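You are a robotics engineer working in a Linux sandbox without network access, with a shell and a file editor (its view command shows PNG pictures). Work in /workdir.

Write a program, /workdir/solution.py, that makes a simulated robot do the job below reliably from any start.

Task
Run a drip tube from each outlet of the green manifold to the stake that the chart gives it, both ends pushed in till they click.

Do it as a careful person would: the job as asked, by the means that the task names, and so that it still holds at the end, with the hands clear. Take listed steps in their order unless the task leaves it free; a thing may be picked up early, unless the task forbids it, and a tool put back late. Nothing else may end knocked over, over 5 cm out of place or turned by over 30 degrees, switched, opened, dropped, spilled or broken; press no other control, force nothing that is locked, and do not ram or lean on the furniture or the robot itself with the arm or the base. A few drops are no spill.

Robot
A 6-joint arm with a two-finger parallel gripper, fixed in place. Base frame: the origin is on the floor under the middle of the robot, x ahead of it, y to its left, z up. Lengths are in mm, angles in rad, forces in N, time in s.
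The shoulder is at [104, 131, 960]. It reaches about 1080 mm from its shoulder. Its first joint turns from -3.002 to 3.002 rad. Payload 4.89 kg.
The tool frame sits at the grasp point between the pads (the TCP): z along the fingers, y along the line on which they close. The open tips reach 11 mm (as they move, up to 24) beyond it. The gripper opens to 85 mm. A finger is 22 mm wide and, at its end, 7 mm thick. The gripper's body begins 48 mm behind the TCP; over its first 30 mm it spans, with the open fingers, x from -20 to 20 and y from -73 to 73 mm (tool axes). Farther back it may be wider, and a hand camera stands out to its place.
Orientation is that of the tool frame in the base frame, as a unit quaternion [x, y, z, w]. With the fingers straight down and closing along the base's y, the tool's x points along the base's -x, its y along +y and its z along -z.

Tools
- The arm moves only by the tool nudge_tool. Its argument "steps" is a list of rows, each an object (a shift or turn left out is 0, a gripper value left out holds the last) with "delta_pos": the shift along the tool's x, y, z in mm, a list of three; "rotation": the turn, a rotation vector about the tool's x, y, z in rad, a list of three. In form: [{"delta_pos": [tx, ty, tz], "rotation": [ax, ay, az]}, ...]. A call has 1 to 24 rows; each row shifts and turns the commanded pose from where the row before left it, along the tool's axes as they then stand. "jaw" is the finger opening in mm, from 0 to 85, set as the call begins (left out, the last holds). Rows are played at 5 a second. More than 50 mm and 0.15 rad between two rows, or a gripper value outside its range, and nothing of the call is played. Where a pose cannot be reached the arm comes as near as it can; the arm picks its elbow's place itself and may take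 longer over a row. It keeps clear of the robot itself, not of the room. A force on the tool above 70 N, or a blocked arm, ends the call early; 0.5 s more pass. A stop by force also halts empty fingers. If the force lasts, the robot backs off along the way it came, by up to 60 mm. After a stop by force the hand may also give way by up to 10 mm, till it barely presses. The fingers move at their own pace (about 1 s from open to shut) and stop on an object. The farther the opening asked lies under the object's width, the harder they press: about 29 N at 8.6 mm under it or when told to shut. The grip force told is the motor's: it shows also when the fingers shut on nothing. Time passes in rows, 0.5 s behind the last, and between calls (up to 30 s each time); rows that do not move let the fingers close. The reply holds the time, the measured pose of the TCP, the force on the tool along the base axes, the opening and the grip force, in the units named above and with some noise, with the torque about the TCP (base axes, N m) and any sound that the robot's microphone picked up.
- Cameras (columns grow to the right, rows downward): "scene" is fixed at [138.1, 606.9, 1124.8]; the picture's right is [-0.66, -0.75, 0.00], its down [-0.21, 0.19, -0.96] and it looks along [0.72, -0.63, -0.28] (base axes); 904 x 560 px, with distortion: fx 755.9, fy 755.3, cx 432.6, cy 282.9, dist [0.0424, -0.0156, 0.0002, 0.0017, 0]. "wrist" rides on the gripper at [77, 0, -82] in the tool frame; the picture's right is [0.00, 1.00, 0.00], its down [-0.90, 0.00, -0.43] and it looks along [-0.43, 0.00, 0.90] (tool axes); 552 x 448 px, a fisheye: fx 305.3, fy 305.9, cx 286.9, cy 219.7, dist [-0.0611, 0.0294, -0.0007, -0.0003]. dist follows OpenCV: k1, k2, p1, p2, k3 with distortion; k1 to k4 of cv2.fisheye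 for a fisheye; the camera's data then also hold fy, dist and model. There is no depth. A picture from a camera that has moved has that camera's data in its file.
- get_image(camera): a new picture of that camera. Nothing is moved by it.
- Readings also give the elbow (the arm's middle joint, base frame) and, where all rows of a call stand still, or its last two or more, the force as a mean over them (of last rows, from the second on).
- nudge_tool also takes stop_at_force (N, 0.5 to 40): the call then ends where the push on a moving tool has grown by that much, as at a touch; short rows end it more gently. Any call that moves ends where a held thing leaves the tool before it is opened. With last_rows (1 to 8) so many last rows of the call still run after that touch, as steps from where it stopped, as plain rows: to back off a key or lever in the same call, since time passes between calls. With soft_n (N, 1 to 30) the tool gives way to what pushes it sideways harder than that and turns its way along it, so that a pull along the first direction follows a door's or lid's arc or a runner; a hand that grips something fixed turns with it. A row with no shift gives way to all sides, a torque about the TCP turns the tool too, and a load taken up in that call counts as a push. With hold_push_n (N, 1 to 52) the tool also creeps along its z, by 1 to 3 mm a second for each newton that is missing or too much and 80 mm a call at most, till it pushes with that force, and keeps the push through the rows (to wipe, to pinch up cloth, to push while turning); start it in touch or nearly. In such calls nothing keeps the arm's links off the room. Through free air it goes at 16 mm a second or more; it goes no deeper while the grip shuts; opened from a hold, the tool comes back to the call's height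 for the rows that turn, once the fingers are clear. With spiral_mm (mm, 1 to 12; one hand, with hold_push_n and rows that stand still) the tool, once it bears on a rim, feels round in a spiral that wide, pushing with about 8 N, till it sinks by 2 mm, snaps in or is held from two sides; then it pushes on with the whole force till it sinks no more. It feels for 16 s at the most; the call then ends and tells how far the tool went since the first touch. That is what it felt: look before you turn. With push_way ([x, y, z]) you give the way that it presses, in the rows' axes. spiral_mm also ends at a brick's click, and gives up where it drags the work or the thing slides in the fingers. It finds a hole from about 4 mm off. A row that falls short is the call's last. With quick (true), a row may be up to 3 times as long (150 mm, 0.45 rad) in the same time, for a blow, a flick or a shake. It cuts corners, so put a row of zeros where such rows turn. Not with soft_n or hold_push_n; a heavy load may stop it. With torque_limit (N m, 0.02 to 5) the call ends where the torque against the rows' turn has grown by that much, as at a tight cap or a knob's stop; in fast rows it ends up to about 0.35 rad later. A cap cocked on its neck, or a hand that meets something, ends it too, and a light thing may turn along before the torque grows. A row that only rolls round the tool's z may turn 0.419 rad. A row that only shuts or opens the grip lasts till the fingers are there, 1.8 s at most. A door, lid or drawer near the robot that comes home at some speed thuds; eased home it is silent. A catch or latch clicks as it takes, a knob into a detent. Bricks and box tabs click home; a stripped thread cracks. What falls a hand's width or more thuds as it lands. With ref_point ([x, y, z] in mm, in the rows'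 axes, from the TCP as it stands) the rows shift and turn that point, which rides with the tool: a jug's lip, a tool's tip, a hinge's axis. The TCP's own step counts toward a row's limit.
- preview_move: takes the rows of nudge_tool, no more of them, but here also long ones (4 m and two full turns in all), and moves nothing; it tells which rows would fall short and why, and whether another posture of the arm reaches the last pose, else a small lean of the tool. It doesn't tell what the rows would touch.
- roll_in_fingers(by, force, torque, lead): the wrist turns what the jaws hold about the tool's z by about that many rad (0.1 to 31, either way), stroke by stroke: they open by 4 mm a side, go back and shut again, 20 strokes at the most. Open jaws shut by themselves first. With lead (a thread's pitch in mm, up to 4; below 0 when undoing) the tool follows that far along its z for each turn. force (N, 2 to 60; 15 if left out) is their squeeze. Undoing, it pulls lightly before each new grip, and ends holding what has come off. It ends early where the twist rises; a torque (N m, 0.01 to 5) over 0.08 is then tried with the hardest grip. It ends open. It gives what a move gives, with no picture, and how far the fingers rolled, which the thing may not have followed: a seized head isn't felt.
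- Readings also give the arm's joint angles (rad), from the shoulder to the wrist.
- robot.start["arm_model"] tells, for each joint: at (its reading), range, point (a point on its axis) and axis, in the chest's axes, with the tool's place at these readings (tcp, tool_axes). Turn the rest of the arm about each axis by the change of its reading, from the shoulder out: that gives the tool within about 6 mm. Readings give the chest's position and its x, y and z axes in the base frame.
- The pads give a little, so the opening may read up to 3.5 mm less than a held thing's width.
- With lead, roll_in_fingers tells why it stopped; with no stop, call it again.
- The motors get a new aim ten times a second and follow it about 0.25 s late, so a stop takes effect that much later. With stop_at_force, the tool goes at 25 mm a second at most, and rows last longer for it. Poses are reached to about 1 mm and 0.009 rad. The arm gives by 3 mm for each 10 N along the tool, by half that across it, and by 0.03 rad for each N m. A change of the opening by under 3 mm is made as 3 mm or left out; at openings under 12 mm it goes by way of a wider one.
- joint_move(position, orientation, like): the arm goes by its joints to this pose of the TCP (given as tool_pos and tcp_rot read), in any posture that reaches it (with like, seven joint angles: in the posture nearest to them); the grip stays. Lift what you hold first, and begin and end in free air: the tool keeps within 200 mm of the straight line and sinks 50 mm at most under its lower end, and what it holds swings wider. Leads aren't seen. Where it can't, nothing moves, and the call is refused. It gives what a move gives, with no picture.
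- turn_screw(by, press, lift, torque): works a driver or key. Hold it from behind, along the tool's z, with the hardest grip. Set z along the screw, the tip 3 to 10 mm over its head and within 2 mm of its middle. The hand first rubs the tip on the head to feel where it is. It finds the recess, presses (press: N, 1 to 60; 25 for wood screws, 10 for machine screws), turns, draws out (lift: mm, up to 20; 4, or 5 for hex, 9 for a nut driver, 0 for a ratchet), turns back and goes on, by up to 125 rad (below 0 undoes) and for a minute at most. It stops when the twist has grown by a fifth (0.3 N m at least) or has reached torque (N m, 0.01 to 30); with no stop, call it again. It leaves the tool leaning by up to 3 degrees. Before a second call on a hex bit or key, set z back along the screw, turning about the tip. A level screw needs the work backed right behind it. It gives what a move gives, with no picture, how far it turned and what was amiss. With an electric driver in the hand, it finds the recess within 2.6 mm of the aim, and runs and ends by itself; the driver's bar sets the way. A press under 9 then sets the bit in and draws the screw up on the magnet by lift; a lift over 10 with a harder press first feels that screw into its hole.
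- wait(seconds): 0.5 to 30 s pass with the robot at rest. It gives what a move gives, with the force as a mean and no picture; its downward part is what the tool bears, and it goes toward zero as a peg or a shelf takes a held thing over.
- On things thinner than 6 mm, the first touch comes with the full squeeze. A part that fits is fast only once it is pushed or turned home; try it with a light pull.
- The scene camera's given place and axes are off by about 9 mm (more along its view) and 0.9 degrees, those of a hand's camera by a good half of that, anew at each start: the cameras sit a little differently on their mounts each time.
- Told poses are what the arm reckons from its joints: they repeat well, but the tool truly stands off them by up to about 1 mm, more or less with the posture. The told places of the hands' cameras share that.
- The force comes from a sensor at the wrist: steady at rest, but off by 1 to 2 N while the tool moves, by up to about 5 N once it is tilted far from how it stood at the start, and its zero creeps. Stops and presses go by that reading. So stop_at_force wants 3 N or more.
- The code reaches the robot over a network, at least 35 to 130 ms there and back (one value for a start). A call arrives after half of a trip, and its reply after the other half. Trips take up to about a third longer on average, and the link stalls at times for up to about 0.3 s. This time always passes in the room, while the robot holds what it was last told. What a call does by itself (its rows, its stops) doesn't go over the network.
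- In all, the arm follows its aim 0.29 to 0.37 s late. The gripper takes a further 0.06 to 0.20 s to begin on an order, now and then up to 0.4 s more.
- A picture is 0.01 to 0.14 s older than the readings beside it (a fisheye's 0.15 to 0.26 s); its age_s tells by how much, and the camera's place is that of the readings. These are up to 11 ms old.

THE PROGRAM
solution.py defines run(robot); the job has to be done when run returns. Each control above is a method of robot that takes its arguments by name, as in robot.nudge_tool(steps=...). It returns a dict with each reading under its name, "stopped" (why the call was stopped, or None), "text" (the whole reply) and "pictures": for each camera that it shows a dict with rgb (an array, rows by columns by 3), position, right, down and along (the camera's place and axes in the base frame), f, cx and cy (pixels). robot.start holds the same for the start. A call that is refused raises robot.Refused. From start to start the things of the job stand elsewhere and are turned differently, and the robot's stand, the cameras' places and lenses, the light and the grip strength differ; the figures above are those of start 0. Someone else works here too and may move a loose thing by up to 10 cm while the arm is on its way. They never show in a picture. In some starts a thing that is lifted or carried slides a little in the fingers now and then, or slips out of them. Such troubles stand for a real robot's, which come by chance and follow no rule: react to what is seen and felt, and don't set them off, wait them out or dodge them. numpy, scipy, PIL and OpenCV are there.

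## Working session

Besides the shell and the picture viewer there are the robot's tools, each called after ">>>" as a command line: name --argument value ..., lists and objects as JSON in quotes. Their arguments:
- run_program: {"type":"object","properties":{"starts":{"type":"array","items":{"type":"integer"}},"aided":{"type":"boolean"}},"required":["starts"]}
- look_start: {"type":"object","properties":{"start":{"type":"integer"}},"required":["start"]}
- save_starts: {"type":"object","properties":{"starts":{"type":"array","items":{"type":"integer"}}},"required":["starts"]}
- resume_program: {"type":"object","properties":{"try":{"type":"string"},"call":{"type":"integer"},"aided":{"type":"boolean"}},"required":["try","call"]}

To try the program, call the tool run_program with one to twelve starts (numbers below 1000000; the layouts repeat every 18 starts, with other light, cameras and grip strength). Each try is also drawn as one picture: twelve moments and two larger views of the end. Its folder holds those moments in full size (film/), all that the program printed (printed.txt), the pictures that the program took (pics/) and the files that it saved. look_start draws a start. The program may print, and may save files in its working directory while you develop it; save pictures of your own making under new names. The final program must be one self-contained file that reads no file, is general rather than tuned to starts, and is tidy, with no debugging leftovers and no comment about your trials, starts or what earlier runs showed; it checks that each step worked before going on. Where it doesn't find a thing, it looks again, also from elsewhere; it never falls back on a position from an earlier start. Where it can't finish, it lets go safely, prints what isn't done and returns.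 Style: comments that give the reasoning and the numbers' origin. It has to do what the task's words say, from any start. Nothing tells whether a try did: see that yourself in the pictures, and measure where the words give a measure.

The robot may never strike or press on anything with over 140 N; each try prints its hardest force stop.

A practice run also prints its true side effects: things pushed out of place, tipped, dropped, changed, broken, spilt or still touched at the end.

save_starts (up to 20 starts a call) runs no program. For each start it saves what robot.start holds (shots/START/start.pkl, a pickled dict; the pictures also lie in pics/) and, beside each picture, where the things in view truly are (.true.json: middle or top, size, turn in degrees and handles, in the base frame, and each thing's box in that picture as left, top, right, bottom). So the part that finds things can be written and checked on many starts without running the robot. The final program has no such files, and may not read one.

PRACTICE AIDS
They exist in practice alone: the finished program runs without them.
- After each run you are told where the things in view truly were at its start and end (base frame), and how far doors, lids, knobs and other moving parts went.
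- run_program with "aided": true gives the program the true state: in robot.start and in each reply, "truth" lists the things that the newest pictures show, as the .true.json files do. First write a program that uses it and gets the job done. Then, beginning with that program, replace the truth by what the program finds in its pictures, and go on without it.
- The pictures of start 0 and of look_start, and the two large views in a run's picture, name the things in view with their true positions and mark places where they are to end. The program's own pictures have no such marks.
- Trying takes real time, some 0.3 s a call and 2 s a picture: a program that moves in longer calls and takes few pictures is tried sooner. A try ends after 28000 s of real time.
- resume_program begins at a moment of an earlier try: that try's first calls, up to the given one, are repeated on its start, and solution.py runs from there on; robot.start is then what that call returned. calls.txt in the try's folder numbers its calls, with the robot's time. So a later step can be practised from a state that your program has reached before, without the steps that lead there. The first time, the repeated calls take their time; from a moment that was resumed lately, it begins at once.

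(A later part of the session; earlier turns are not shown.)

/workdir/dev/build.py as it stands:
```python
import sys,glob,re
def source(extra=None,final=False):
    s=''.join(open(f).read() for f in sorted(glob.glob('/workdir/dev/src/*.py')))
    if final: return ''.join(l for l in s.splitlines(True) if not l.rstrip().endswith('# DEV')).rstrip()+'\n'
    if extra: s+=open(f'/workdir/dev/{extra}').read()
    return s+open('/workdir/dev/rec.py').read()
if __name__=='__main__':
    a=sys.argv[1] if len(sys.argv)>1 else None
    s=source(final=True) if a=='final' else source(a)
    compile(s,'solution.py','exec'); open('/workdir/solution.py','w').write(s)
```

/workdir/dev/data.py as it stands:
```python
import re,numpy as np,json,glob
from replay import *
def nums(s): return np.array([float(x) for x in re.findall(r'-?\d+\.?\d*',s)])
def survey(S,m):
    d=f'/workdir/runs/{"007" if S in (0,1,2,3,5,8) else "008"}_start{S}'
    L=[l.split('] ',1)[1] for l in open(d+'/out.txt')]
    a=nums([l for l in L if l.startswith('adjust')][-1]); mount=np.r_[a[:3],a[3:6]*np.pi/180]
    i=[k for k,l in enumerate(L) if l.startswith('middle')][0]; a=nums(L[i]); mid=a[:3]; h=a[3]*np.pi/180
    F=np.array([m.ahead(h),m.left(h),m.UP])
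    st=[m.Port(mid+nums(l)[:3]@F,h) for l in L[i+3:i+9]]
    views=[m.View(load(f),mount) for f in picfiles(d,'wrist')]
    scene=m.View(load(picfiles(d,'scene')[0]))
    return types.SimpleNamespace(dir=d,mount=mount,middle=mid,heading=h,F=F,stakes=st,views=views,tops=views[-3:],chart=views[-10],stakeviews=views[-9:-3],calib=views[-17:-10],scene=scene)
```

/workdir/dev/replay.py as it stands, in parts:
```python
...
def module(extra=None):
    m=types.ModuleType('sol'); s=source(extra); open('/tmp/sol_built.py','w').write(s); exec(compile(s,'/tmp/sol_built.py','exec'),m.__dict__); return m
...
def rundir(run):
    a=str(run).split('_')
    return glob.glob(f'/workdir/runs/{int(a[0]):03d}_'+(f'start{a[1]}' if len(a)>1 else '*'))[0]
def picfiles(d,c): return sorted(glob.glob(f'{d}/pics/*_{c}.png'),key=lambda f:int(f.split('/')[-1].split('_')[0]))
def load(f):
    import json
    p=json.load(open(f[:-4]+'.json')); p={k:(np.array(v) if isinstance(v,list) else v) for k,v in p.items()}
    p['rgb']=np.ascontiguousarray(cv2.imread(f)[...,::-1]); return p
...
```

View /tmp/a.png

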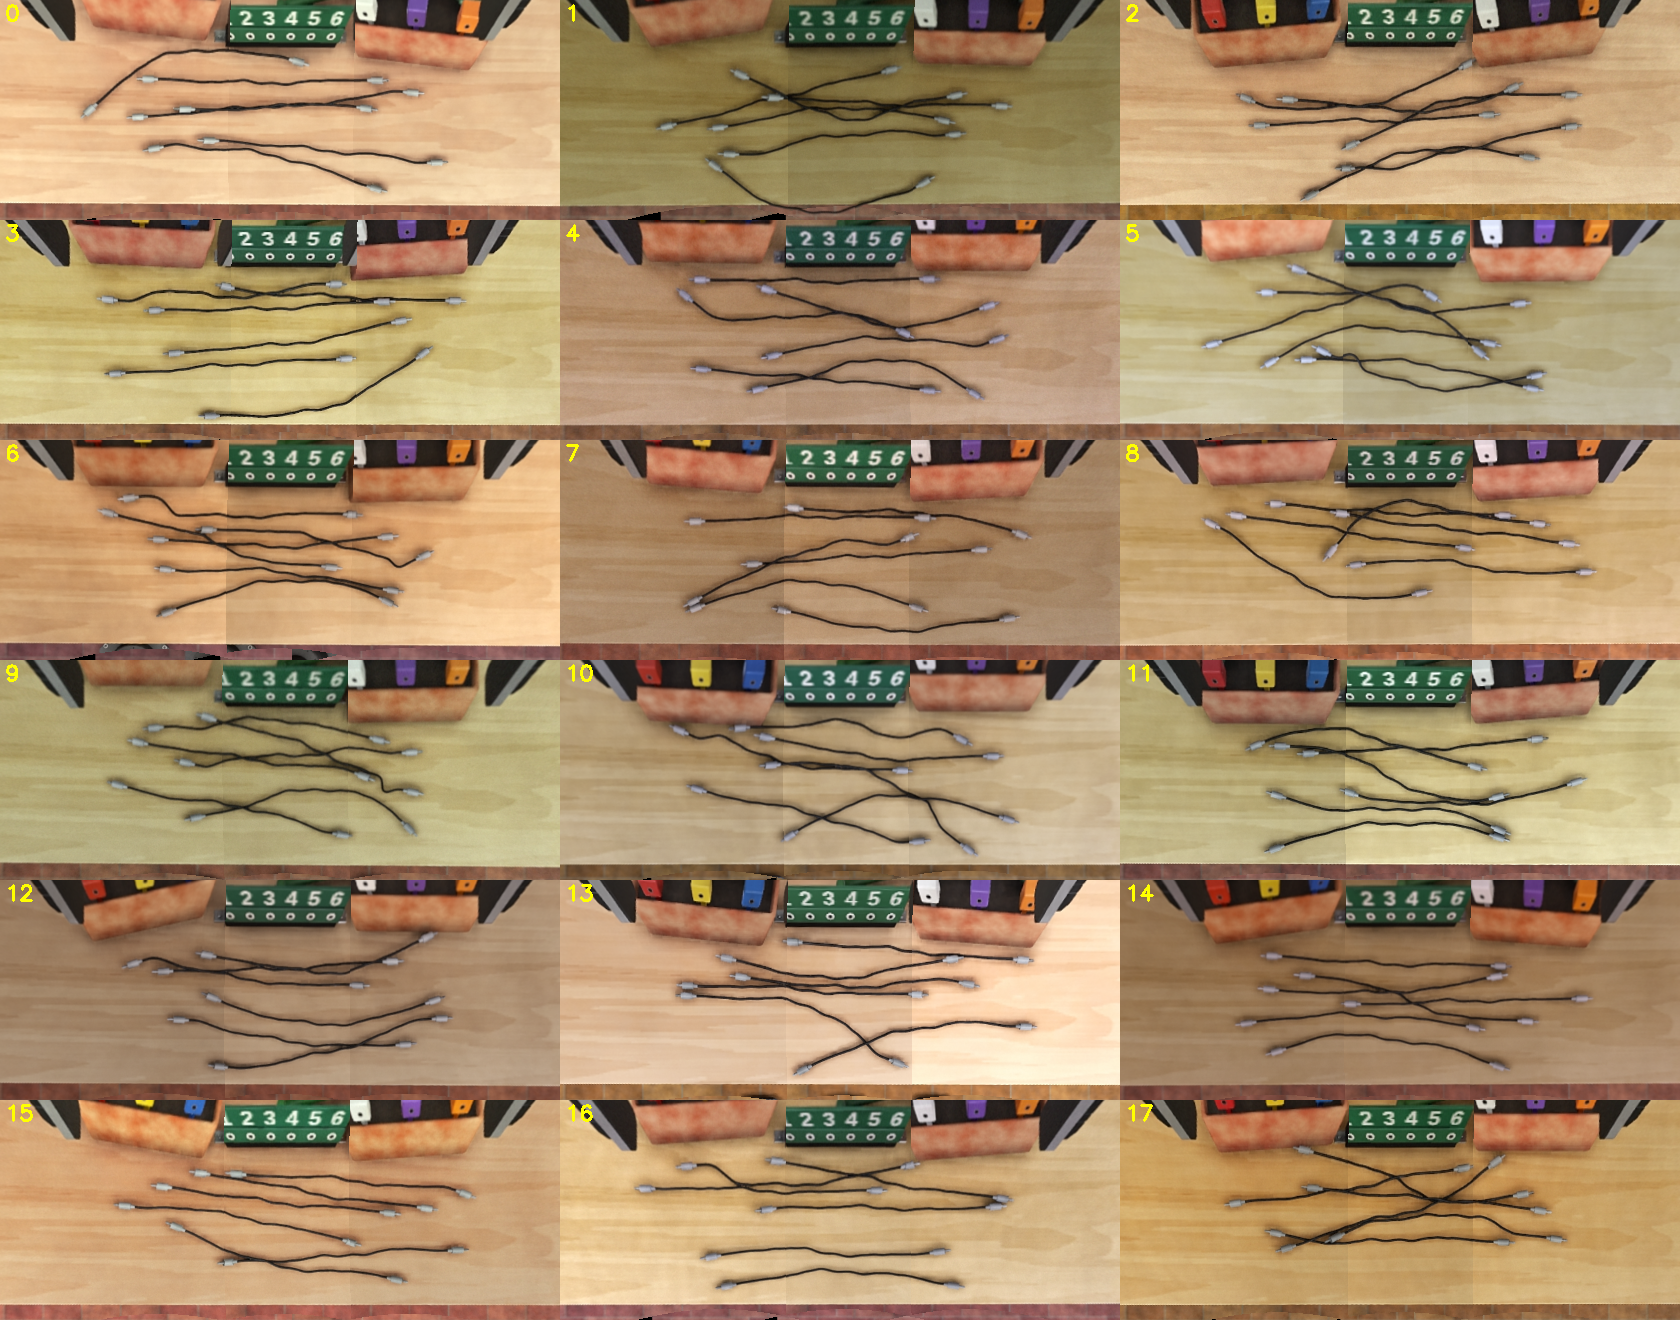

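View /tmp/wrist.png

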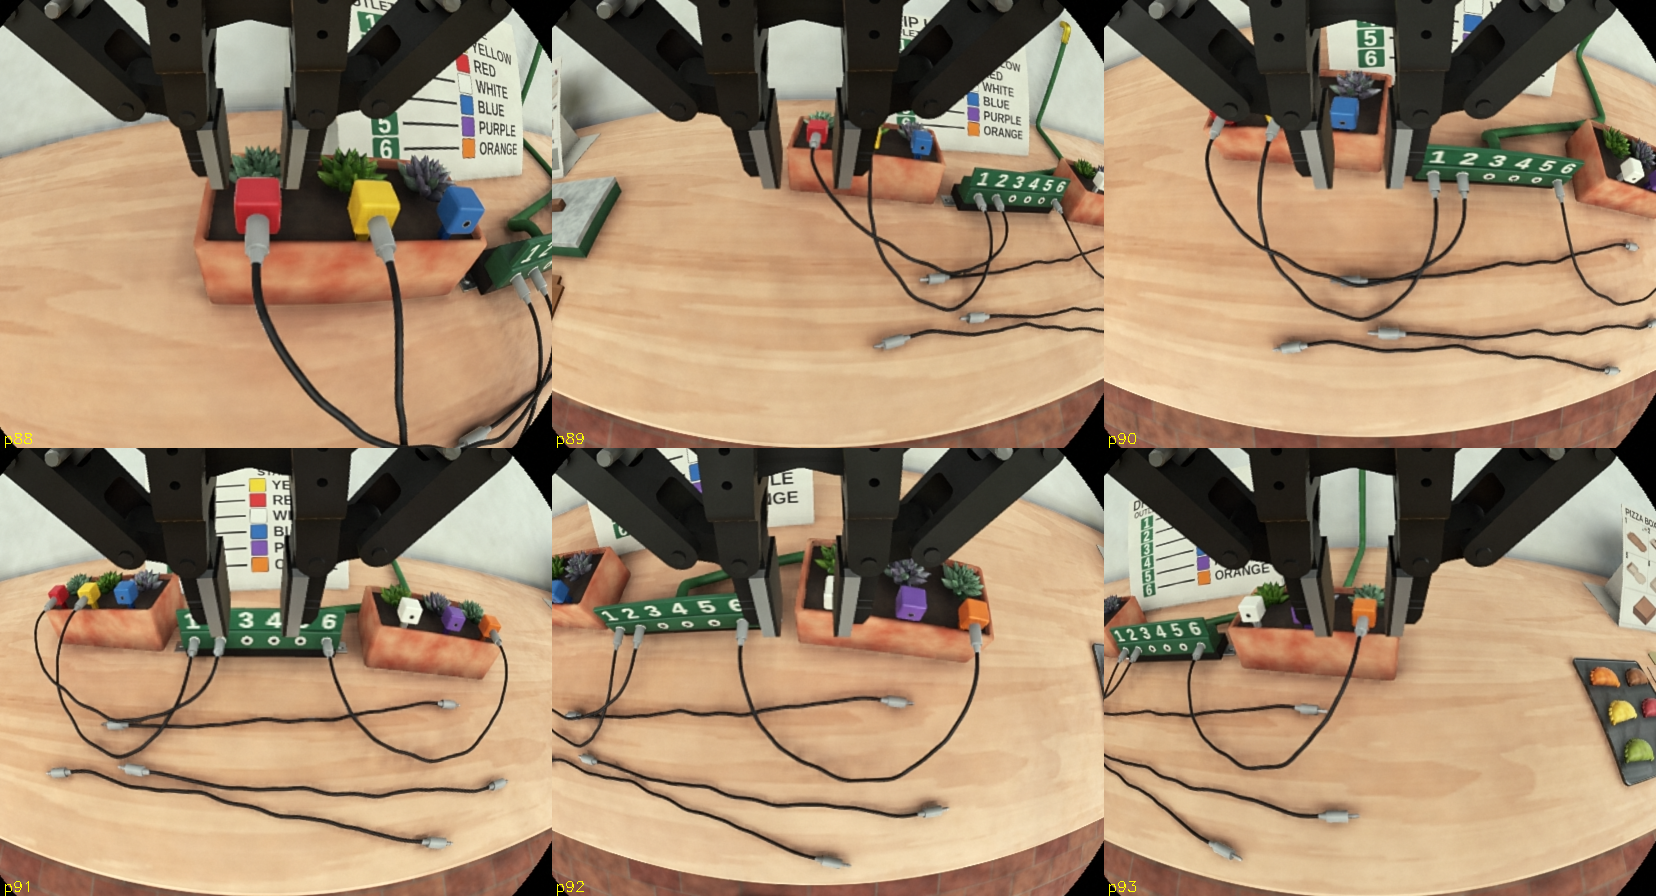

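```bash
cd /workdir/runs; for d in 011_start*; do echo $d; grep -h "plug\|slide" $d/out.txt | sed -E 's/\(array\([^)]*\), array\([^)]*\)\) \(array\([^)]*\), array\([^)]*\)\)//; s/array//g; s/[(),]//g' | cut -c1-230; done; for d in 012* 013* 014*; do echo $d; cut -c1-130 $d/out.txt; done
```

```text
011_start0
[c75 p27 126s] plug outlet 1 snap 16.0  [4.3 -3.4 6.7 -6.3 7.4 -7.9 7.7 -9.5 8.4 -11.1 9.1 -12.6 9.6 -12.7 10.4 -13.2 11.8 -12.1]
[c114 p39 189s] plug yellow snap 12.0  [5.8 -2.6 7.8 -5.7 8.4 -8.5 10.1 -4.9 11.5 -5.2]
[c115 p39 190s] slide [12.5 -0.1 -0. ] [-12.3  -1.5   0.4]
[c159 p51 266s] plug outlet 6 snap 13.0  [5.9 -3.7 7.7 -7.5 8.1 -8.7 9.4 -7.5 10.7 -6.6 11.8 -6.4]
[c199 p63 332s] plug orange snap 13.0  [5.8 -1.3 7.9 -6.3 8.3 -7.0 10.7 -5.6 10.7 -5.5 11.7 -5.6]
[c200 p63 334s] slide [14.5 -0.9 -0.2] [-11.1  -1.    2.4]
[c246 p75 413s] plug outlet 2 snap 15.0  [5.3 -3.2 7.5 -5.9 8.0 -6.4 8.5 -7.9 9.0 -9.1 10.2 -9.3 11.5 -9.0 12.6 -8.8]
[c287 p87 477s] plug red snap 14.0  [4.4 -0.5 7.0 -5.8 7.9 -7.7 8.2 -9.1 8.8 -10.3 11.0 -6.8 11.7 -7.0]
[c288 p87 479s] slide [14.9  1.4 -0.1] [-10.4  -0.3   0.2]
[c360 p108 605s] plug outlet 4 snap 15.0  [3.9 -4.3 6.7 -6.7 7.2 -8.0 7.6 -8.7 8.0 -10.5 9.3 -10.8 9.9 -11.1 11.4 -10.8]
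011_start17
[c73 p27 131s] plug outlet 1 snap 14.0  [3.4 -0.2 6.3 -9.0 6.6 -10.7 7.0 -12.4 7.7 -15.2 7.9 -16.5 11.5 -10.0]
[c227 p72 418s] plug outlet 5 snap 15.0  [3.2 0.0 6.2 -8.9 6.5 -10.2 7.1 -12.6 7.2 -13.6 7.8 -16.4 8.1 -17.8 11.0 -11.2]
[c268 p84 488s] plug purple snap 14.0  [5.1 1.0 6.7 -5.9 7.7 -7.5 8.0 -8.4 8.7 -9.3 10.8 -6.0 11.8 -6.5]
[c269 p84 489s] slide [12.8  0.6 -0.3] [-14.5   4.7   1.6]
[c317 p96 573s] plug outlet 4 snap 17.0  [2.8 0.7 5.7 -9.8 5.6 -10.5 6.2 -14.1 6.6 -17.2 6.6 -17.9 7.3 -20.5 7.4 -22.0 7.7 -23.7 11.5 -17.7]
[c357 p108 639s] plug blue snap 13.0  [3.9 -2.1 6.6 -8.6 6.8 -9.8 7.6 -10.9 8.2 -13.6 11.2 -6.8]
[c358 p108 641s] slide [12.2  0.4 -0.2] [-17.9   1.2   4.8]
[c403 p120 723s] plug outlet 3 snap 14.0  [4.2 -2.0 8.0 -6.6 8.5 -9.1 8.9 -10.3 9.3 -11.5 11.9 -6.6 13.0 -7.1]
[c449 p132 796s] plug white snap 19.0  [4.2 -1.0 6.4 -6.4 7.4 -10.3 7.9 -12.8 7.9 -14.1 9.3 -13.8 9.8 -14.3 11.5 -13.4 12.4 -14.3 12.6 -15.8 12.7 -18.7 16.5 -11.5]
[c450 p132 798s] slide [17.   1.1  0.5] [-22.9   4.9   4.7]
011_start2
[c75 p27 133s] plug outlet 1 snap 16.0  [4.6 -1.6 6.5 -5.7 7.0 -7.5 7.4 -8.9 8.0 -11.2 8.5 -11.9 11.0 -9.6 11.1 -9.2 12.3 -9.5]
[c154 p50 273s] plug outlet 6 snap 14.0  [5.1 -2.6 7.2 -7.2 7.7 -9.5 7.9 -10.6 10.4 -7.7 10.5 -8.5 11.6 -8.5]
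[c204 p62 350s] plug orange  23.0  [2.5 0.0 6.0 -9.2 7.2 -10.1 7.2 -11.2 8.4 -10.0 9.1 -10.7 10.2 -10.0 11.2 -12.1 11.8 -10.6 13.1 -11.0 13.8 -10.7 17.1 -3.2 17.9 -4.5 19.5 -4.6 20.1 -4.7 20.9 -5.0]
[c250 p74 431s] plug outlet 2 snap 15.0  [3.9 -0.4 6.2 -6.8 7.1 -9.5 7.4 -10.6 7.7 -11.7 9.8 -10.1 10.5 -10.1 11.4 -10.1]
[c300 p86 507s] plug red  23.0  [2.8 0.4 5.8 -7.8 6.1 -10.5 6.6 -11.3 6.9 -12.2 8.1 -11.8 9.5 -12.3 9.8 -13.0 11.2 -12.3 12.3 -12.4 13.3 -11.8 13.8 -13.2 14.8 -12.4 18.2 -7.7 18.2 -7.2 19.5 -7.8]
[c404 p116 692s] plug outlet 3 snap 19.0  [2.7 -0.1 5.6 -9.7 6.0 -12.3 6.3 -13.9 6.4 -17.8 7.2 -20.6 7.3 -23.0 7.7 -24.2 7.8 -26.1 7.9 -30.3 9.0 -27.9 11.7 -22.9]
[c454 p128 766s] plug white  23.0  [5.4 -0.3 7.6 -4.3 9.1 -2.6 11.0 -1.1 11.7 -2.5 12.1 -3.6 13.1 -3.7 14.3 -4.0 15.1 -4.3 16.8 -4.3 16.8 -4.1 18.8 -2.5 19.1 -5.0 20.0 -4.5 21.5 -4.9 21.5 -4.6]
011_start9
[c72 p27 135s] plug outlet 1 snap 13.0  [5.4 -2.8 7.6 -6.9 7.9 -8.1 9.2 -7.3 10.6 -7.3 11.0 -7.4]
[c112 p39 204s] plug yellow snap 13.0  [5.9 -2.1 7.9 -7.7 8.1 -8.3 8.5 -9.7 10.9 -6.2 11.7 -6.0]
[c113 p39 205s] slide [12.9  0.2 -0.3] [-14.8  -0.2   1.9]
[c158 p51 289s] plug outlet 6 snap 14.0  [4.9 -3.1 7.0 -7.3 7.6 -9.3 8.0 -10.1 9.5 -9.9 10.2 -10.0 11.9 -10.0]
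[c199 p63 358s] plug orange snap 14.0  [6.0 -2.1 7.8 -4.7 8.3 -6.0 9.3 -8.3 10.6 -5.7 11.5 -5.9 12.7 -6.2]
[c200 p63 361s] slide [14.9 -0.5 -0.4] [-11.5  -1.2   3.2]
[c245 p75 443s] plug outlet 2 snap 14.0  [5.6 -2.5 7.1 -7.9 7.5 -9.3 7.7 -10.3 8.4 -12.0 10.5 -8.6 11.9 -8.7]
[c323 p98 587s] plug outlet 5 snap 13.0  [5.5 -2.4 6.8 -5.6 7.8 -7.7 8.3 -8.5 9.0 -9.0 11.0 -6.7]
012_start2
[c5 p0 688s] base  2.2:2.9 3.4:9.8 5.8:9.5 5.8:12.2 [-0.3 -0.2] [1.5 3.1] [0.01 0.1  0.02] 
[c11 p0 698s] dz-1  2.2:4.7 3.5:10.1 5.7:10.8 5.8:12.4 [-0.1 -0.3] [-0.5  5.1] [-0.06 -0.12 -0.02] 
[c17 p0 708s] dz1  2.2:3.4 3.1:9.3 5.6:8.8 5.6:9.9 [-0.2 -0.2] [-1.5  1.2] [0.06 0.24 0.  ] 
[c23 p0 718s] dz2  2.2:3.7 3.4:9.6 3.9:11.7 6.0:12.0 [-0.1  0.1] [-0.7 -1. ] [-0.01  0.2   0.  ] 
[c29 p0 728s] dy-1  2.1:3.4 3.4:10.6 5.6:10.2 5.7:12.6 [-0.2  0. ] [1.6 2.7] [ 0.02 -0.03  0.03] 
[c35 p0 738s] dy1  2.1:4.0 3.4:10.7 5.8:10.3 5.9:13.8 [-0.1  0.1] [-1.9  3.1] [-0.08  0.09 -0.07] 
[c41 p0 748s] pitch-2  2.3:4.6 3.4:9.8 5.6:9.3 6.0:11.6 [0.  0.1] [-1.6  2.5] [-0.04  0.26 -0.06] 
[c47 p0 758s] pitch2  2.3:4.3 3.6:10.3 5.9:9.9 5.9:12.0 [-0.1 -0.2] [-0.3  3.4] [-0.03  0.09 -0.01] 
[c53 p0 768s] pitch4  2.1:3.9 3.6:11.5 4.2:15.8 5.5:14.9 [-0.1  0. ] [-0.3  4.4] [-0.03  0.09 -0.01] 
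[c59 p0 779s] yaw-2  2.3:3.2 3.8:10.1 5.5:8.8 6.0:12.0 [-0.2 -0.3] [-1.6  3.4] [-0.14  0.19 -0.07] 
[c65 p0 789s] yaw2  2.1:4.7 3.3:10.5 5.8:10.2 5.9:11.6 [-0.  -0.3] [-1.2  3.3] [-0.01  0.03 -0.03] 
[c71 p0 799s] roll-20  2.3:4.3 3.3:10.1 5.8:9.6 5.9:10.8 [-0.4 -0.4] [-0.4  1.8] [-0.01  0.13 -0.08] 
[c77 p0 809s] roll-10  2.3:5.2 3.5:10.5 5.6:9.2 5.7:11.1 [-0.2 -0.4] [-1.7  1.8] [ 0.01  0.11 -0.05] 
[c83 p0 820s] roll10  2.3:3.7 3.4:9.4 4.4:11.6 5.9:9.9 [-0.1 -0.4] [-1.6  2. ] [0.07 0.1  0.01] 
[c89 p0 830s] roll20  2.3:2.9 3.3:8.9 5.7:9.1 5.7:10.9 [-0.1 -0.4] [-2.4  1.8] [0.19 0.19 0.07] 
[c95 p0 840s] base  2.0:2.8 3.4:10.0 5.5:9.6 5.6:11.0 [ 0.  -0.5] [-0.5  2.9] [0.02 0.06 0.  ] 
[c101 p0 850s] hole-36  2.3:3.3 3.8:9.1 5.9:9.1 6.0:10.6 [-35.9  -0.4] [-1.   2.8] [ 0.02  0.19 -0.03] 
[c107 p0 860s] hole-72  2.6:2.8 3.9:9.5 6.1:9.5 6.2:11.6 [-72.2  -0.7] [-0.9  2.6] [ 0.06  0.02 -0.01] 
013_start2
[c2 p0 683s] push [ 5.1 -0.1 -0.5] [-9.2  1.2  1.4] [-0.02  0.14 -0.01] 12.9 
[c3 p0 685s] still [ 5.6 -0.1 -0.4] [-8.1  1.2  1.7] [-0.01  0.1  -0.01] 12.9 
[c4 p0 686s] still [ 5.5 -0.  -0.4] [-9.9 -0.1  0.7] [-0.07  0.23 -0.04] 12.9 
[c5 p0 688s] still [ 5.6 -0.  -0.4] [-11.1   1.5   0.9] [-0.05  0.22  0.  ] 12.9 
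[c6 p0 690s] still [ 6.  -0.  -0.4] [-12.9   1.    1.5] [-0.03  0.21 -0.01] 12.9 
[c7 p0 691s] still [ 6.  -0.  -0.5] [-12.8   1.    1.4] [-0.02  0.21  0.  ] 12.9 
[c8 p0 693s] out [-6.9 -0.3  0.8] [0.1 0.8 0.2] [-0.08  0.03 -0.03] 12.9 
[c9 p0 695s] push [ 5.5 -0.1 -0.1] [-9.3 -0.   0.5] [ 0.01  0.11 -0.01] 12.9 
[c10 p0 697s] yaw [ 6.  -0.2 -0.2] [-8.5  0.4  0.4] [ 0.06  0.13 -0.02] 12.9 
[c11 p0 699s] yaw [ 6.4 -0.1 -0.2] [-8.1  1.4  0.6] [-0.05  0.17 -0.02] 12.9 
[c12 p0 700s] yaw [ 6.5 -0.2 -0.1] [-11.6   1.3   0.8] [-0.01  0.17 -0.01] 12.9 
[c13 p0 702s] yaw [ 6.7 -0.1 -0.2] [-11.    0.5   1.2] [-0.01  0.22 -0.03] 12.9 
[c14 p0 704s] yaw [ 6.9 -0.1 -0.2] [-11.3   0.5   0.5] [-0.05  0.14 -0.06] 12.9 
[c15 p0 705s] out [-6.4 -0.5  1.4] [0.4 0.7 0.4] [-0.08  0.08 -0.03] 12.9 
[c16 p0 708s] push [ 4.3 -0.3 -0.1] [-11.4   0.6   2.9] [-0.01  0.16  0.  ] 12.9 
[c17 p0 709s] pitch [ 6.2 -0.3 -0.1] [-8.4  0.1  1.3] [-0.01  0.08 -0.02] 12.9 
[c18 p0 711s] pitch [ 6.5 -0.3 -0.2] [-8.3  1.   2. ] [-0.08  0.15 -0.02] 12.9 
[c19 p0 712s] pitch [ 6.6 -0.3 -0.2] [-8.6  0.2  2.3] [ 0.01  0.16 -0.02] 12.9 
[c20 p0 714s] pitch [ 7.2 -0.1 -0.2] [-9.1  0.4  3. ] [-0.01  0.11 -0.02] 12.9 
[c21 p0 716s] pitch [ 7.3 -0.2 -0.2] [-9.   0.6  3.2] [-0.04  0.1  -0.03] 12.9 
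[c22 p0 718s] out [-6.9 -0.1 -0.7] [0.6 0.7 0. ] [-0.06  0.11 -0.03] 12.9 
[c23 p0 720s] push [ 4.3 -0.1 -0.2] [-11.8   0.8   2.8] [-0.01  0.12 -0.01] 12.9 
[c24 p0 723s] roll [ 7.4 -0.2 -1. ] [-3.2  1.6 -0.5] [-0.05  0.13  0.  ] 12.9 
[c25 p0 726s] roll [ 7.6 -0.3 -1. ] [-5.4  1.3 -1.3] [-0.03  0.13 -0.01] 12.9 
[c26 p0 730s] roll [ 7.8 -0.3 -0.9] [-6.9  1.9 -1.8] [-0.04  0.15  0.  ] 12.9 
[c27 p0 733s] roll [ 7.9 -0.3 -1. ] [-7.3  1.8 -1.8] [-0.1   0.29  0.  ] 12.9 
[c28 p0 736s] roll [ 8.1 -0.3 -1. ] [-7.3  1.5 -1.3] [-0.04  0.32 -0.01] 12.9 
[c29 p0 738s] out [-5.8 -0.6  0.5] [ 0.3  0.  -0.4] [ 0.04  0.05 -0.02] 12.9 
[c30 p0 740s] on [ 7.8 -0.3 -1. ] [-10.8   2.1  -1.5] [0.03 0.26 0.03] 12.9 
[c31 p0 742s] on [ 8.3 -0.3 -1.1] [-13.4   2.5  -1. ] [-0.04  0.29  0.03] 12.9 
[c32 p0 744s] on [11.1 -0.2 -0.8] [-7.1  2.3 -3.6] [0.02 0.24 0.03] 12.9 
[c33 p0 746s] on [11.3 -0.2 -0.7] [-10.4   2.   -2.4] [0.07 0.35 0.04] 12.9 
[c34 p0 748s] on [11.5 -0.2 -0.8] [-13.7   2.1  -1.4] [0.02 0.36 0.02] 12.9 
[c35 p0 750s] on [11.4 -0.2 -0.8] [-15.4   3.4  -0.8] [-0.07  0.35  0.03] 12.9 
[c36 p0 752s] on [12.2 -0.2 -0.5] [-18.7   3.7  -0.1] [-0.07  0.34  0.08] 12.9 
[c38 p1 753s] pull [12.2 -0.2 -0.5] [-1.5  3.2 -4.1] [-0.02  0.08  0.01] 12.9 
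[c39 p1 754s] pull [12.3 -0.2 -0.4] [ 4.8  5.1 -4.8] [-0.    0.01  0.05] 12.9 
[c40 p1 755s] pull [12.3 -0.2 -0.4] [ 9.9  4.3 -5.3] [-0.03 -0.04  0.05] 12.9 
[c41 p1 756s] pull [12.2 -0.2 -0.3] [17.2  3.7 -6.6] [ 0.01 -0.19  0.05] 12.9 
[c42 p1 757s] pull [12.1 -0.1 -0.7] [22.9  5.6 -7.9] [ 0.04 -0.26  0.09] 12.9 
[c43 p1 759s] pull [ 2.6 -1.3  1.1] [ 0.4  0.4 -0.9] [-0.04  0.07 -0.03] 12.9 
[c44 p1 760s] pull [ 0.3 -1.1  0.2] [ 0.4  0.3 -0.7] [-0.02  0.08 -0.02] 12.9 
014_start2
[c4 p2 495s] push2 [ 2.6 -0.3  0.7] [-0.6  1.2  1. ] [-0.09 -0.12  0.01] 12.9 
[c6 p3 496s] push4 [ 3.3 -0.   0.6] [-3.2  0.1  2.8] [-0.09 -0.1  -0.03] 12.9 
[c8 p4 498s] push6 [ 4.4 -0.   0.6] [-6.3 -0.8  3.7] [-0.13 -0.09 -0.05] 12.9 
[c10 p5 500s] push8 [6.4 0.1 0.5] [-7.7 -0.6  3.6] [-0.12 -0.05 -0.04] 12.9 
[c12 p6 501s] push10 [7.1 0.  0.5] [-11.1  -0.8   4.5] [-0.12  0.   -0.06] 12.9 
[c14 p7 502s] push12 [8.6 0.6 0.7] [-12.2  -0.5   5. ] [-0.12  0.02 -0.05] 12.9 
[c16 p8 505s] on11 [9.3 0.7 0.3] [-7.2  1.2  2.3] [-0.1   0.    0.01] 12.9 
[c18 p9 508s] on12 [9.6 0.7 0.3] [-6.7  1.6  2.2] [-0.03  0.    0.02] 12.9 
[c20 p10 511s] on13 [10.3  0.8  0.4] [-8.9  2.   2.8] [-0.11  0.13  0.01] 12.9 
[c22 p11 514s] on14 [13.2  1.   0. ] [-2.2  4.3 -0.2] [-0.04  0.02  0.07] 12.9 
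[c24 p12 516s] on15 [13.   1.   0.1] [-7.   3.6 -0.3] [-0.09  0.13  0.04] 12.9 
[c26 p13 519s] on16 [13.7  1.   0. ] [-7.3  2.9 -0.2] [0.   0.09 0.02] 12.9 
[c28 p14 522s] on17 [14.8  1.3 -0.2] [-7.6  3.8 -0.6] [-0.04  0.08  0.02] 12.9 
[c30 p15 524s] on18 [15.8  1.6 -0.3] [-7.5  3.9  0.1] [-0.05  0.05 -0.02] 12.9 
[c32 p16 527s] on19 [16.2  1.2 -0.1] [-9.   3.5  0.2] [-0.07  0.15  0.01] 12.9 
[c34 p17 530s] on20 [17.9  1.  -0.3] [-6.8  4.2  0.5] [-0.07  0.08  0.06] 12.9 
[c36 p18 533s] on21 [18.5  1.2 -0. ] [-7.1  5.2 -1.1] [-0.03  0.11  0.06] 12.9 snap
[c38 p19 534s] relax [18.6  1.2 -0. ] [ 0.5  3.8 -2.7] [-0.02  0.03  0.03] 12.9 snap
[c41 p20 537s] open [18.7  0.4  2. ] [-0.3  0.1 -0.3] [ 0.01 -0.05 -0.02] 22.6 snap
```

```bash
cd /workdir/dev; cat > /tmp/ch.py <<'E'
import sys; sys.path.insert(0,'/workdir/dev')
from data import *
m=module('exp_lay.py')
ims=[survey(S,m).chart.rgb[::-1,::-1,::-1] for S in (0,1,5,7,13,17)]
cv2.imwrite('/tmp/a.png',np.vstack([np.hstack(ims[i:i+3]) for i in range(0,6,3)]))
E
python3 /tmp/ch.py; python3 - <<'E'
import json
for S in (0,5):
  for t in json.load(open(f'/workdir/shots/{S}/pics/000_scene.true.json'))['things']:
    if 'tube' not in t['name']: print({k:v for k,v in t.items() if k!='box'})
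E
```

```text
(no output)
```

View /tmp/a.png

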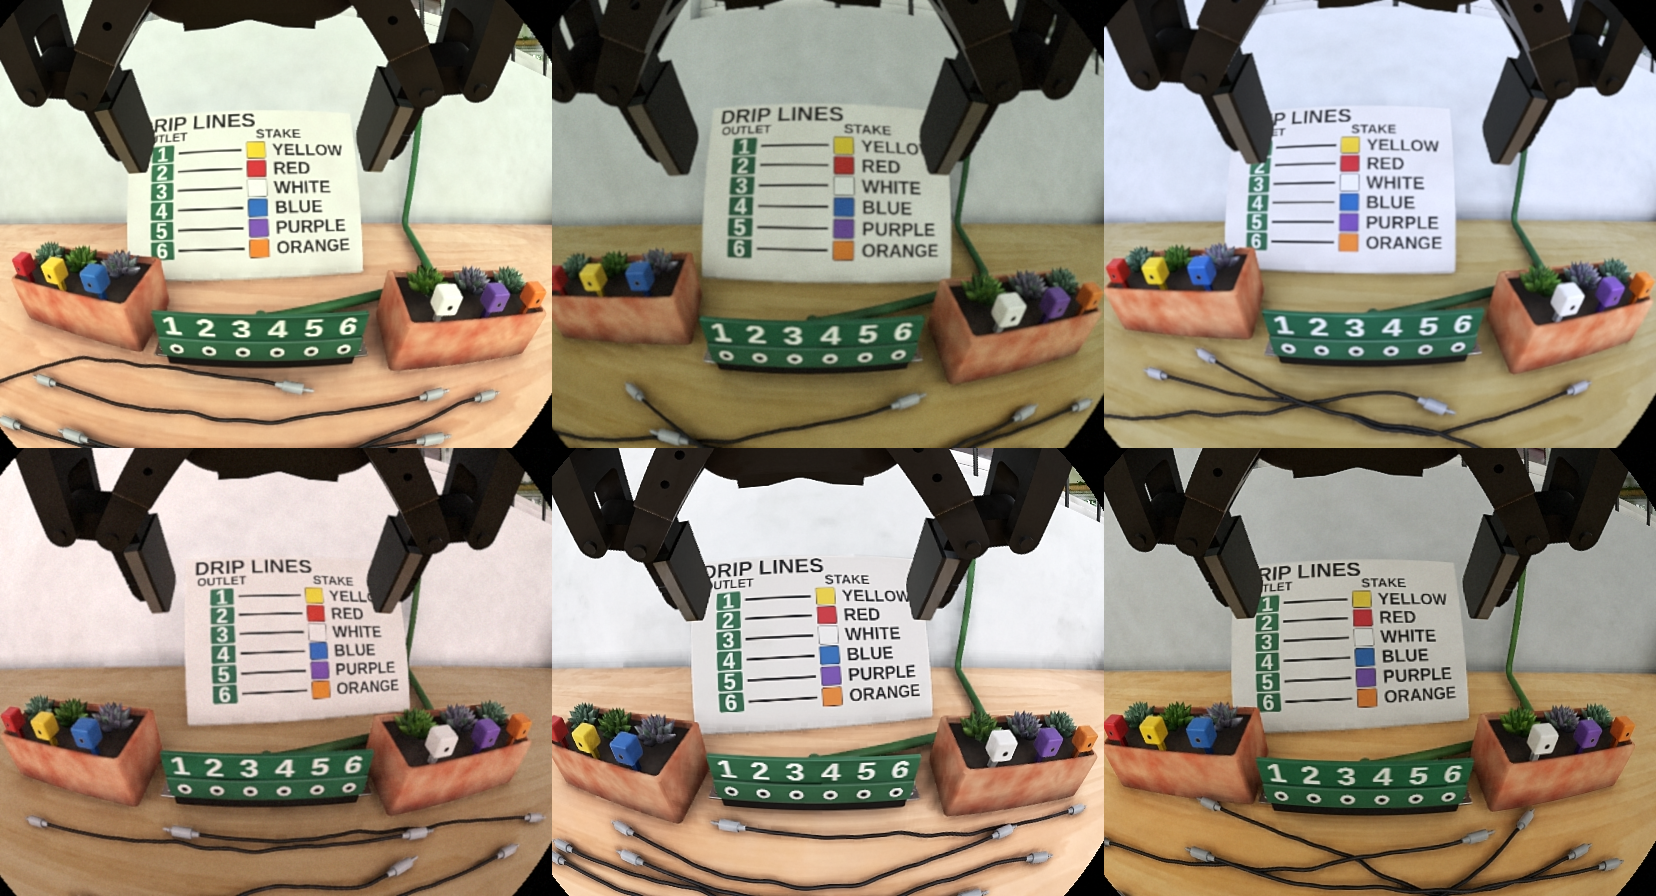

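```bash
cd /workdir/dev; python3 - <<'E'
from replay import *
fs=picfiles(rundir('11_0'),'wrist')
ims=[cv2.resize(cv2.imread(fs[i])[::-1,::-1][60:300,175:355],None,fx=2,fy=2,interpolation=cv2.INTER_CUBIC) for i in (24,25,27,39,84,85,86,87)]
cv2.imwrite('/tmp/a.png',np.vstack([np.hstack(ims[i:i+4]) for i in (0,4)]))
E
```

```text
(no output)
```

View /tmp/a.png

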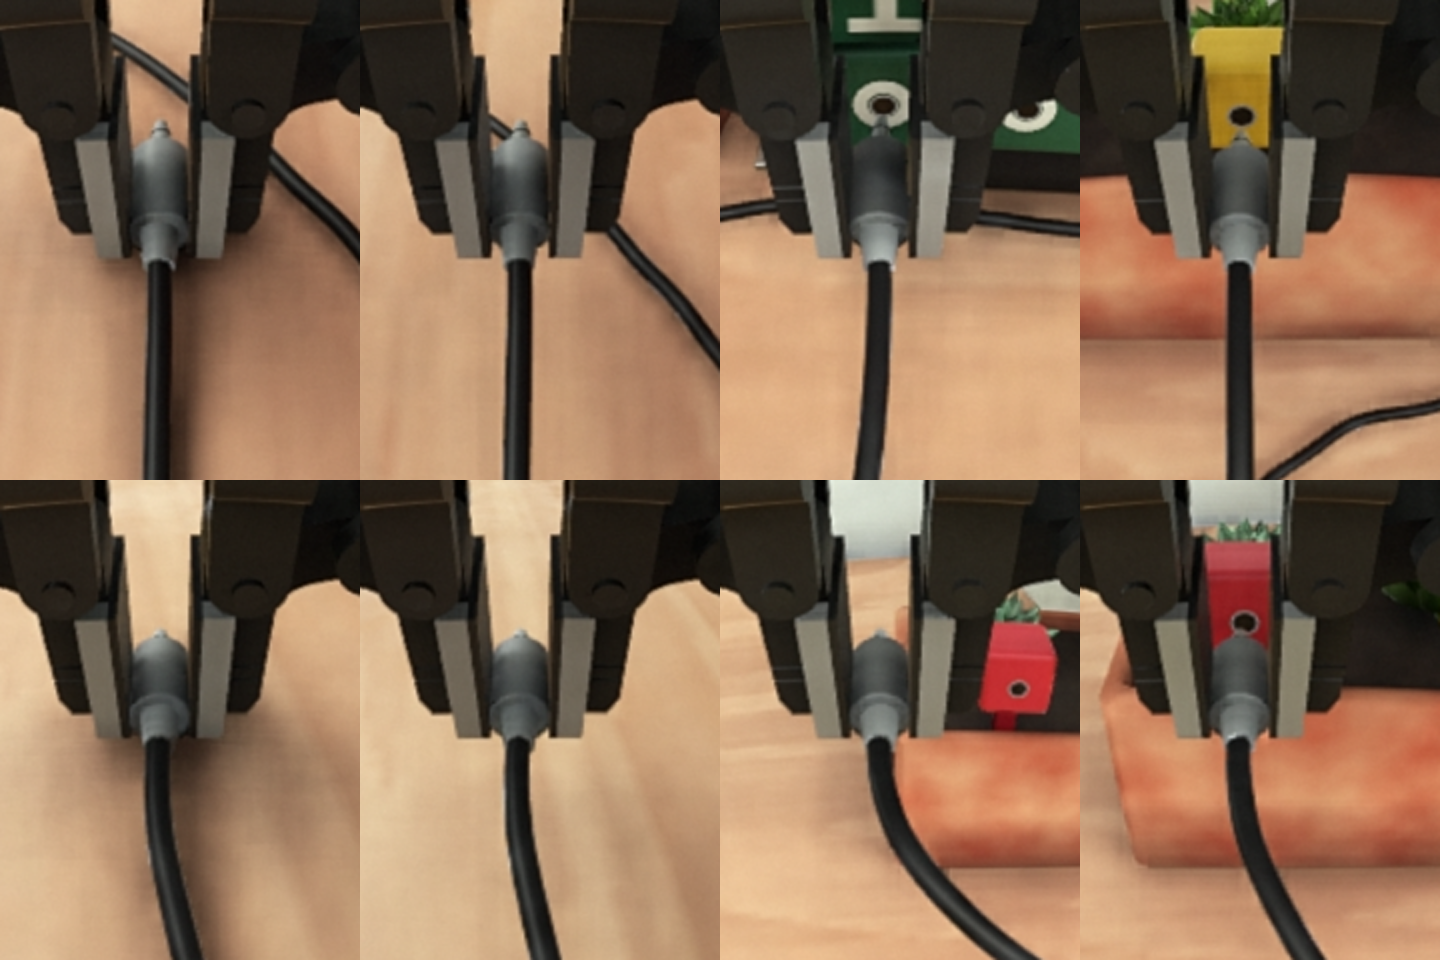

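```bash
cd /workdir/runs; sed -n '/^def run(robot):/,/development/p' 013_start2/solution.py | head -22 | cut -c1-220; for d in 011_start*; do echo $d; grep -h "take\|plug" $d/out.txt | sed -E 's/\(array.*//' | cut -c1-100; done; tail -30 014_start2/printed.txt | cut -c1-250
```

```text
def run(robot):
    arm=Arm(robot); p0=arm.aim; F=frame(p0.heading)
    tip=seat(p0.tilt)+BARB_TIP*np.array([-np.cos(p0.tilt),0,np.sin(p0.tilt)])+[0,0,.8]
    hole=p0.point(tip)+7*F[0]
    def pose(d,dy=0,dz=0.5,pitch=0,yaw=0,roll=0): return Pose(hole+np.array([d,dy,dz])@F,p0.heading+yaw*DEG,p0.tilt+pitch*DEG,roll*DEG).carrying(tip)
    arm.move(pose(-7),rest=3); z=arm.force; t0=np.array(arm.reading['wrist_torque'])
    def go(name,*way,**k):
        arm.move(*way,**k); print(name,(F@(arm.pose.point(tip)-hole)).round(1),(F@(arm.force-z)).round(1),(F@(arm.reading['wrist_torque']-t0)).round(2),arm.opening,arm.heard)
    for name,k,a in (('still','dy',0),('yaw','yaw',3),('pitch','pitch',3),('roll','roll',12)):
        go('push',pose(8),step=2)
        for d in (8.5,9,9.5,10,10):
            go(name,pose(d,**{k:a}),pose(d,**{k:-a}),pose(d,**{k:a}),pose(d,**{k:-a}),pose(d),step=20)
        if (F@(arm.pose.point(tip)-hole))[0]>8.5: break
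        go('out',pose(-7),step=4)
    for d in range(11,18):
        go('on',pose(d,roll=12),pose(d,roll=-12),pose(d))
        if arm.heard: break
    robot.get_image(camera='wrist')
    for d in range(12,-2,-2): go('pull',pose(d))

# ---- development wrapper
def run(robot):
011_start0
[c52 p23 89s] take True 0.6 12.8 [-0.03 -0.07  0.77] [-0.82 -0.97  0.41] 4
[c75 p27 126s] plug outlet 1 snap 16.0 
[c100 p35 169s] take True 0.4 12.8 [0.76 0.13 0.66] [-0.86 -0.69  0.44] 8
[c114 p39 189s] plug yellow snap 12.0 
[c139 p47 232s] take False 0.6 12.8 [-0.18 -0.31  0.11] [-1.49  0.06  3.34] 4
[c159 p51 266s] plug outlet 6 snap 13.0 
[c184 p59 312s] take True 0.7 12.8 [ 0.58 -0.06  0.94] [-0.33 -0.27  0.53] 4
[c199 p63 332s] plug orange snap 13.0 
[c224 p71 376s] take True 0.4 12.8 [-0.82 -0.07  1.01] [-0.24 -0.38  0.58] 4
[c246 p75 413s] plug outlet 2 snap 15.0 
[c271 p83 456s] take True 0.4 12.8 [ 0.6  -0.74  0.9 ] [-0.95 -1.08  0.88] 17
[c287 p87 477s] plug red snap 14.0 
[c312 p95 521s] take True 0.6 12.8 [ 0.25 -0.32  0.94] [-0.97 -0.55  0.57] 4
[c338 p104 568s] take True 0.7 12.8 [-0.52 -1.37  1.  ] [-1.3   0.03  0.62] 4
[c360 p108 605s] plug outlet 4 snap 15.0 
[c385 p116 648s] take False 0.6 12.8 [-0.13 -1.75  0.05] [-0.61  0.15  3.24] 4
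[c418 p127 704s] take True 0.8 12.8 [ 0.11 -1.38  2.19] [-1.4  -0.67  1.78] 4
011_start17
[c52 p23 94s] take True 0.5 12.8 [-0.07  0.04  1.04] [-0.21 -0.25 -0.19] 4
[c73 p27 131s] plug outlet 1 snap 14.0 
[c98 p35 178s] take True 0.6 12.8 [ 0.27 -0.01  0.79] [ 0.16 -0.46  0.  ] 4
[c131 p46 237s] take True 0.7 12.8 [ 0.57 -0.43  1.01] [-0.24 -0.57  0.43] 4
[c169 p57 310s] take True 0.6 12.8 [-0.2   0.2   0.94] [ 0.34 -0.25  0.44] 4
[c206 p68 383s] take True 0.7 12.8 [-0.08 -0.06  0.94] [ 0.22 -0.63 -0.01] 4
[c227 p72 418s] plug outlet 5 snap 15.0 
[c252 p80 465s] take True 0.6 12.8 [0.87 0.83 1.08] [-0.44 -0.21  0.95] 4
[c268 p84 488s] plug purple snap 14.0 
[c293 p92 534s] take True 0.6 12.8 [-0.54  0.17  0.98] [ 0.02 -0.38  0.21] 4
[c317 p96 573s] plug outlet 4 snap 17.0 
[c342 p104 618s] take True 5.0 12.4 [-0.13 -0.59  5.14] [-0.32 -0.03 -0.41] 4
[c357 p108 639s] plug blue snap 13.0 
[c382 p116 686s] take True 0.7 12.8 [ 0.39 -0.75  0.74] [-0.02 -0.84  0.64] 4
[c403 p120 723s] plug outlet 3 snap 14.0 
[c428 p128 769s] take True 0.6 12.8 [ 0.47 -0.22  0.81] [ 0.32 -0.9   0.2 ] 4
[c449 p132 796s] plug white snap 19.0 
011_start2
[c52 p23 96s] take True 0.6 12.9 [-0.03 -0.06  0.81] [0.23 0.23 0.5 ] 4
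[c75 p27 133s] plug outlet 1 snap 16.0 
[c100 p35 180s] take True 0.6 12.9 [-0.12  0.14  0.9 ] [ 0.4  -0.12  0.56] 4
[c133 p46 238s] take True 0.5 12.9 [ 0.37 -0.37  1.07] [ 0.03 -0.41  0.95] 4
[c154 p50 273s] plug outlet 6 snap 14.0 
[c179 p58 321s] take False 0.9 12.9 [-0.28 -1.    0.43] [-0.68  0.1   4.21] 4
[c204 p62 350s] plug orange  23.0 
[c228 p70 394s] take True 0.7 12.9 [-0.14 -0.59  1.12] [-0.01 -0.71  0.23] 4
[c250 p74 431s] plug outlet 2 snap 15.0 
[c275 p82 478s] take True 0.7 12.9 [-0.34  0.51  0.93] [-0.07 -0.05  0.15] 4
[c300 p86 507s] plug red  23.0 
[c324 p94 552s] take True 0.7 12.9 [0.2  0.35 0.98] [ 0.2  -0.19  0.11] 4
[c353 p103 606s] take True 10.4 0.0 [ 1.03  0.04 12.06] [-1.2  -0.74  2.18] 4
[c378 p112 652s] take True 0.6 12.9 [ 0.2  -0.38  0.76] [-0.14 -0.54 -0.01] 4
[c404 p116 692s] plug outlet 3 snap 19.0 
[c429 p124 737s] take True 0.5 12.9 [-0.01 -0.16  0.89] [ 0.25 -0.41 -0.02] 4
[c454 p128 766s] plug white  23.0 
011_start9
[c52 p23 98s] take True 1.3 12.8 [-0.25  0.34  1.74] [ 0.28 -0.21  0.13] 4
[c72 p27 135s] plug outlet 1 snap 13.0 
[c97 p35 182s] take True 1.4 12.8 [0.12 0.18 1.69] [-0.07  0.05 -0.24] 4
[c112 p39 204s] plug yellow snap 13.0 
[c137 p47 251s] take True 1.2 12.8 [0.12 0.5  1.99] [-0.06  0.52  0.31] 4
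[c158 p51 289s] plug outlet 6 snap 14.0 
[c183 p59 336s] take True 1.5 12.8 [ 0.32 -0.66  1.61] [-0.1   0.29 -0.32] 4
[c199 p63 358s] plug orange snap 14.0 
[c224 p71 406s] take True 1.3 12.8 [0.25 0.6  1.5 ] [ 0.38  0.33 -0.77] 4
[c245 p75 443s] plug outlet 2 snap 14.0 
[c270 p83 491s] take True 1.5 12.8 [-0.03  0.24  1.71] [ 0.21  0.64 -0.66] 4
[c303 p94 551s] take True 1.4 12.8 [-0.67  0.34  1.65] [-0.2   0.24 -0.56] 4
[c323 p98 587s] plug outlet 5 snap 13.0 
[c348 p106 634s] take True 1.3 12.8 [ 0.37 -0.57  1.93] [ 0.02  0.66 -0.83] 4
[c381 p117 693s] take True 1.6 12.8 [-0.39 -0.26  1.94] [ 0.25  0.17 -0.55] 4
[c419 p128 767s] take True 1.6 12.8 [-0.3   0.48  1.74] [-0.05  0.35 -1.16] 4
```

```bash
cd /workdir/runs; head -c 600 013_start2/calls.txt; echo; wc -l 013_start2/calls.txt 014_start2/calls.txt; sed -n '386,394p' 013_start2/calls.txt | cut -c1-150;  sed -n '280,286p' 014_start2/calls.txt | cut -c1-150; ls 013_start2/pics | tail -4; cd ../dev; python3 - <<'E'
from replay import *
f=picfiles(rundir('13'),'wrist')[-1]; g=picfiles(rundir('11_2'),'wrist')
ims=[cv2.resize(cv2.imread(x)[::-1,::-1][70:230,205:325],None,fx=4,fy=4,interpolation=cv2.INTER_CUBIC) for x in (g[116],f)]
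cv2.imwrite('/tmp/a.png',np.clip(np.hstack(ims)*1.6,0,255))
E
```

```text
1 3.3 s nudge_tool
2 3.3 s get_image
3 6.2 s nudge_tool
4 6.3 s get_image
5 9.6 s nudge_tool
6 9.7 s get_image
7 13.4 s nudge_tool
8 13.4 s get_image
9 16.5 s nudge_tool
10 16.6 s get_image
11 19.9 s nudge_tool
12 19.9 s get_image
13 23.7 s nudge_tool
14 23.7 s get_image
15 26.8 s nudge_tool
16 26.9 s get_image
17 30.4 s nudge_tool
18 30.5 s get_image
19 33.2 s nudge_tool
20 33.2 s get_image
21 36.5 s nudge_tool
22 36.6 s get_image
23 39.5 s nudge_tool
24 39.5 s get_image
25 44.1 s nudge_tool
26 44.1 s get_image
27 46.8 s nudge_tool
28 46.9 s get_image
29 50.2 s nudge_tool
30 50.2 s get_image

  435 013_start2/calls.txt
  324 014_start2/calls.txt
  759 total
386 668.1 s get_image
387 673.6 s nudge_tool
388 673.7 s get_image
389 675.9 s nudge_tool
390 675.9 s get_image
391 679.2 s nudge_tool
392 680.7 s nudge_tool
393 682.9 s nudge_tool
394 684.6 s nudge_tool
280 485.0 s get_image
281 487.1 s nudge_tool
282 487.1 s get_image
283 490.4 s nudge_tool
284 492.3 s nudge_tool
285 492.4 s get_image
286 494.6 s nudge_tool
478_wrist.json
478_wrist.png[ WARN:0@0.049] global loadsave.cpp:1063 imwrite_ Unsupported depth image for selected encoder is fallbacked to CV_8U.
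```

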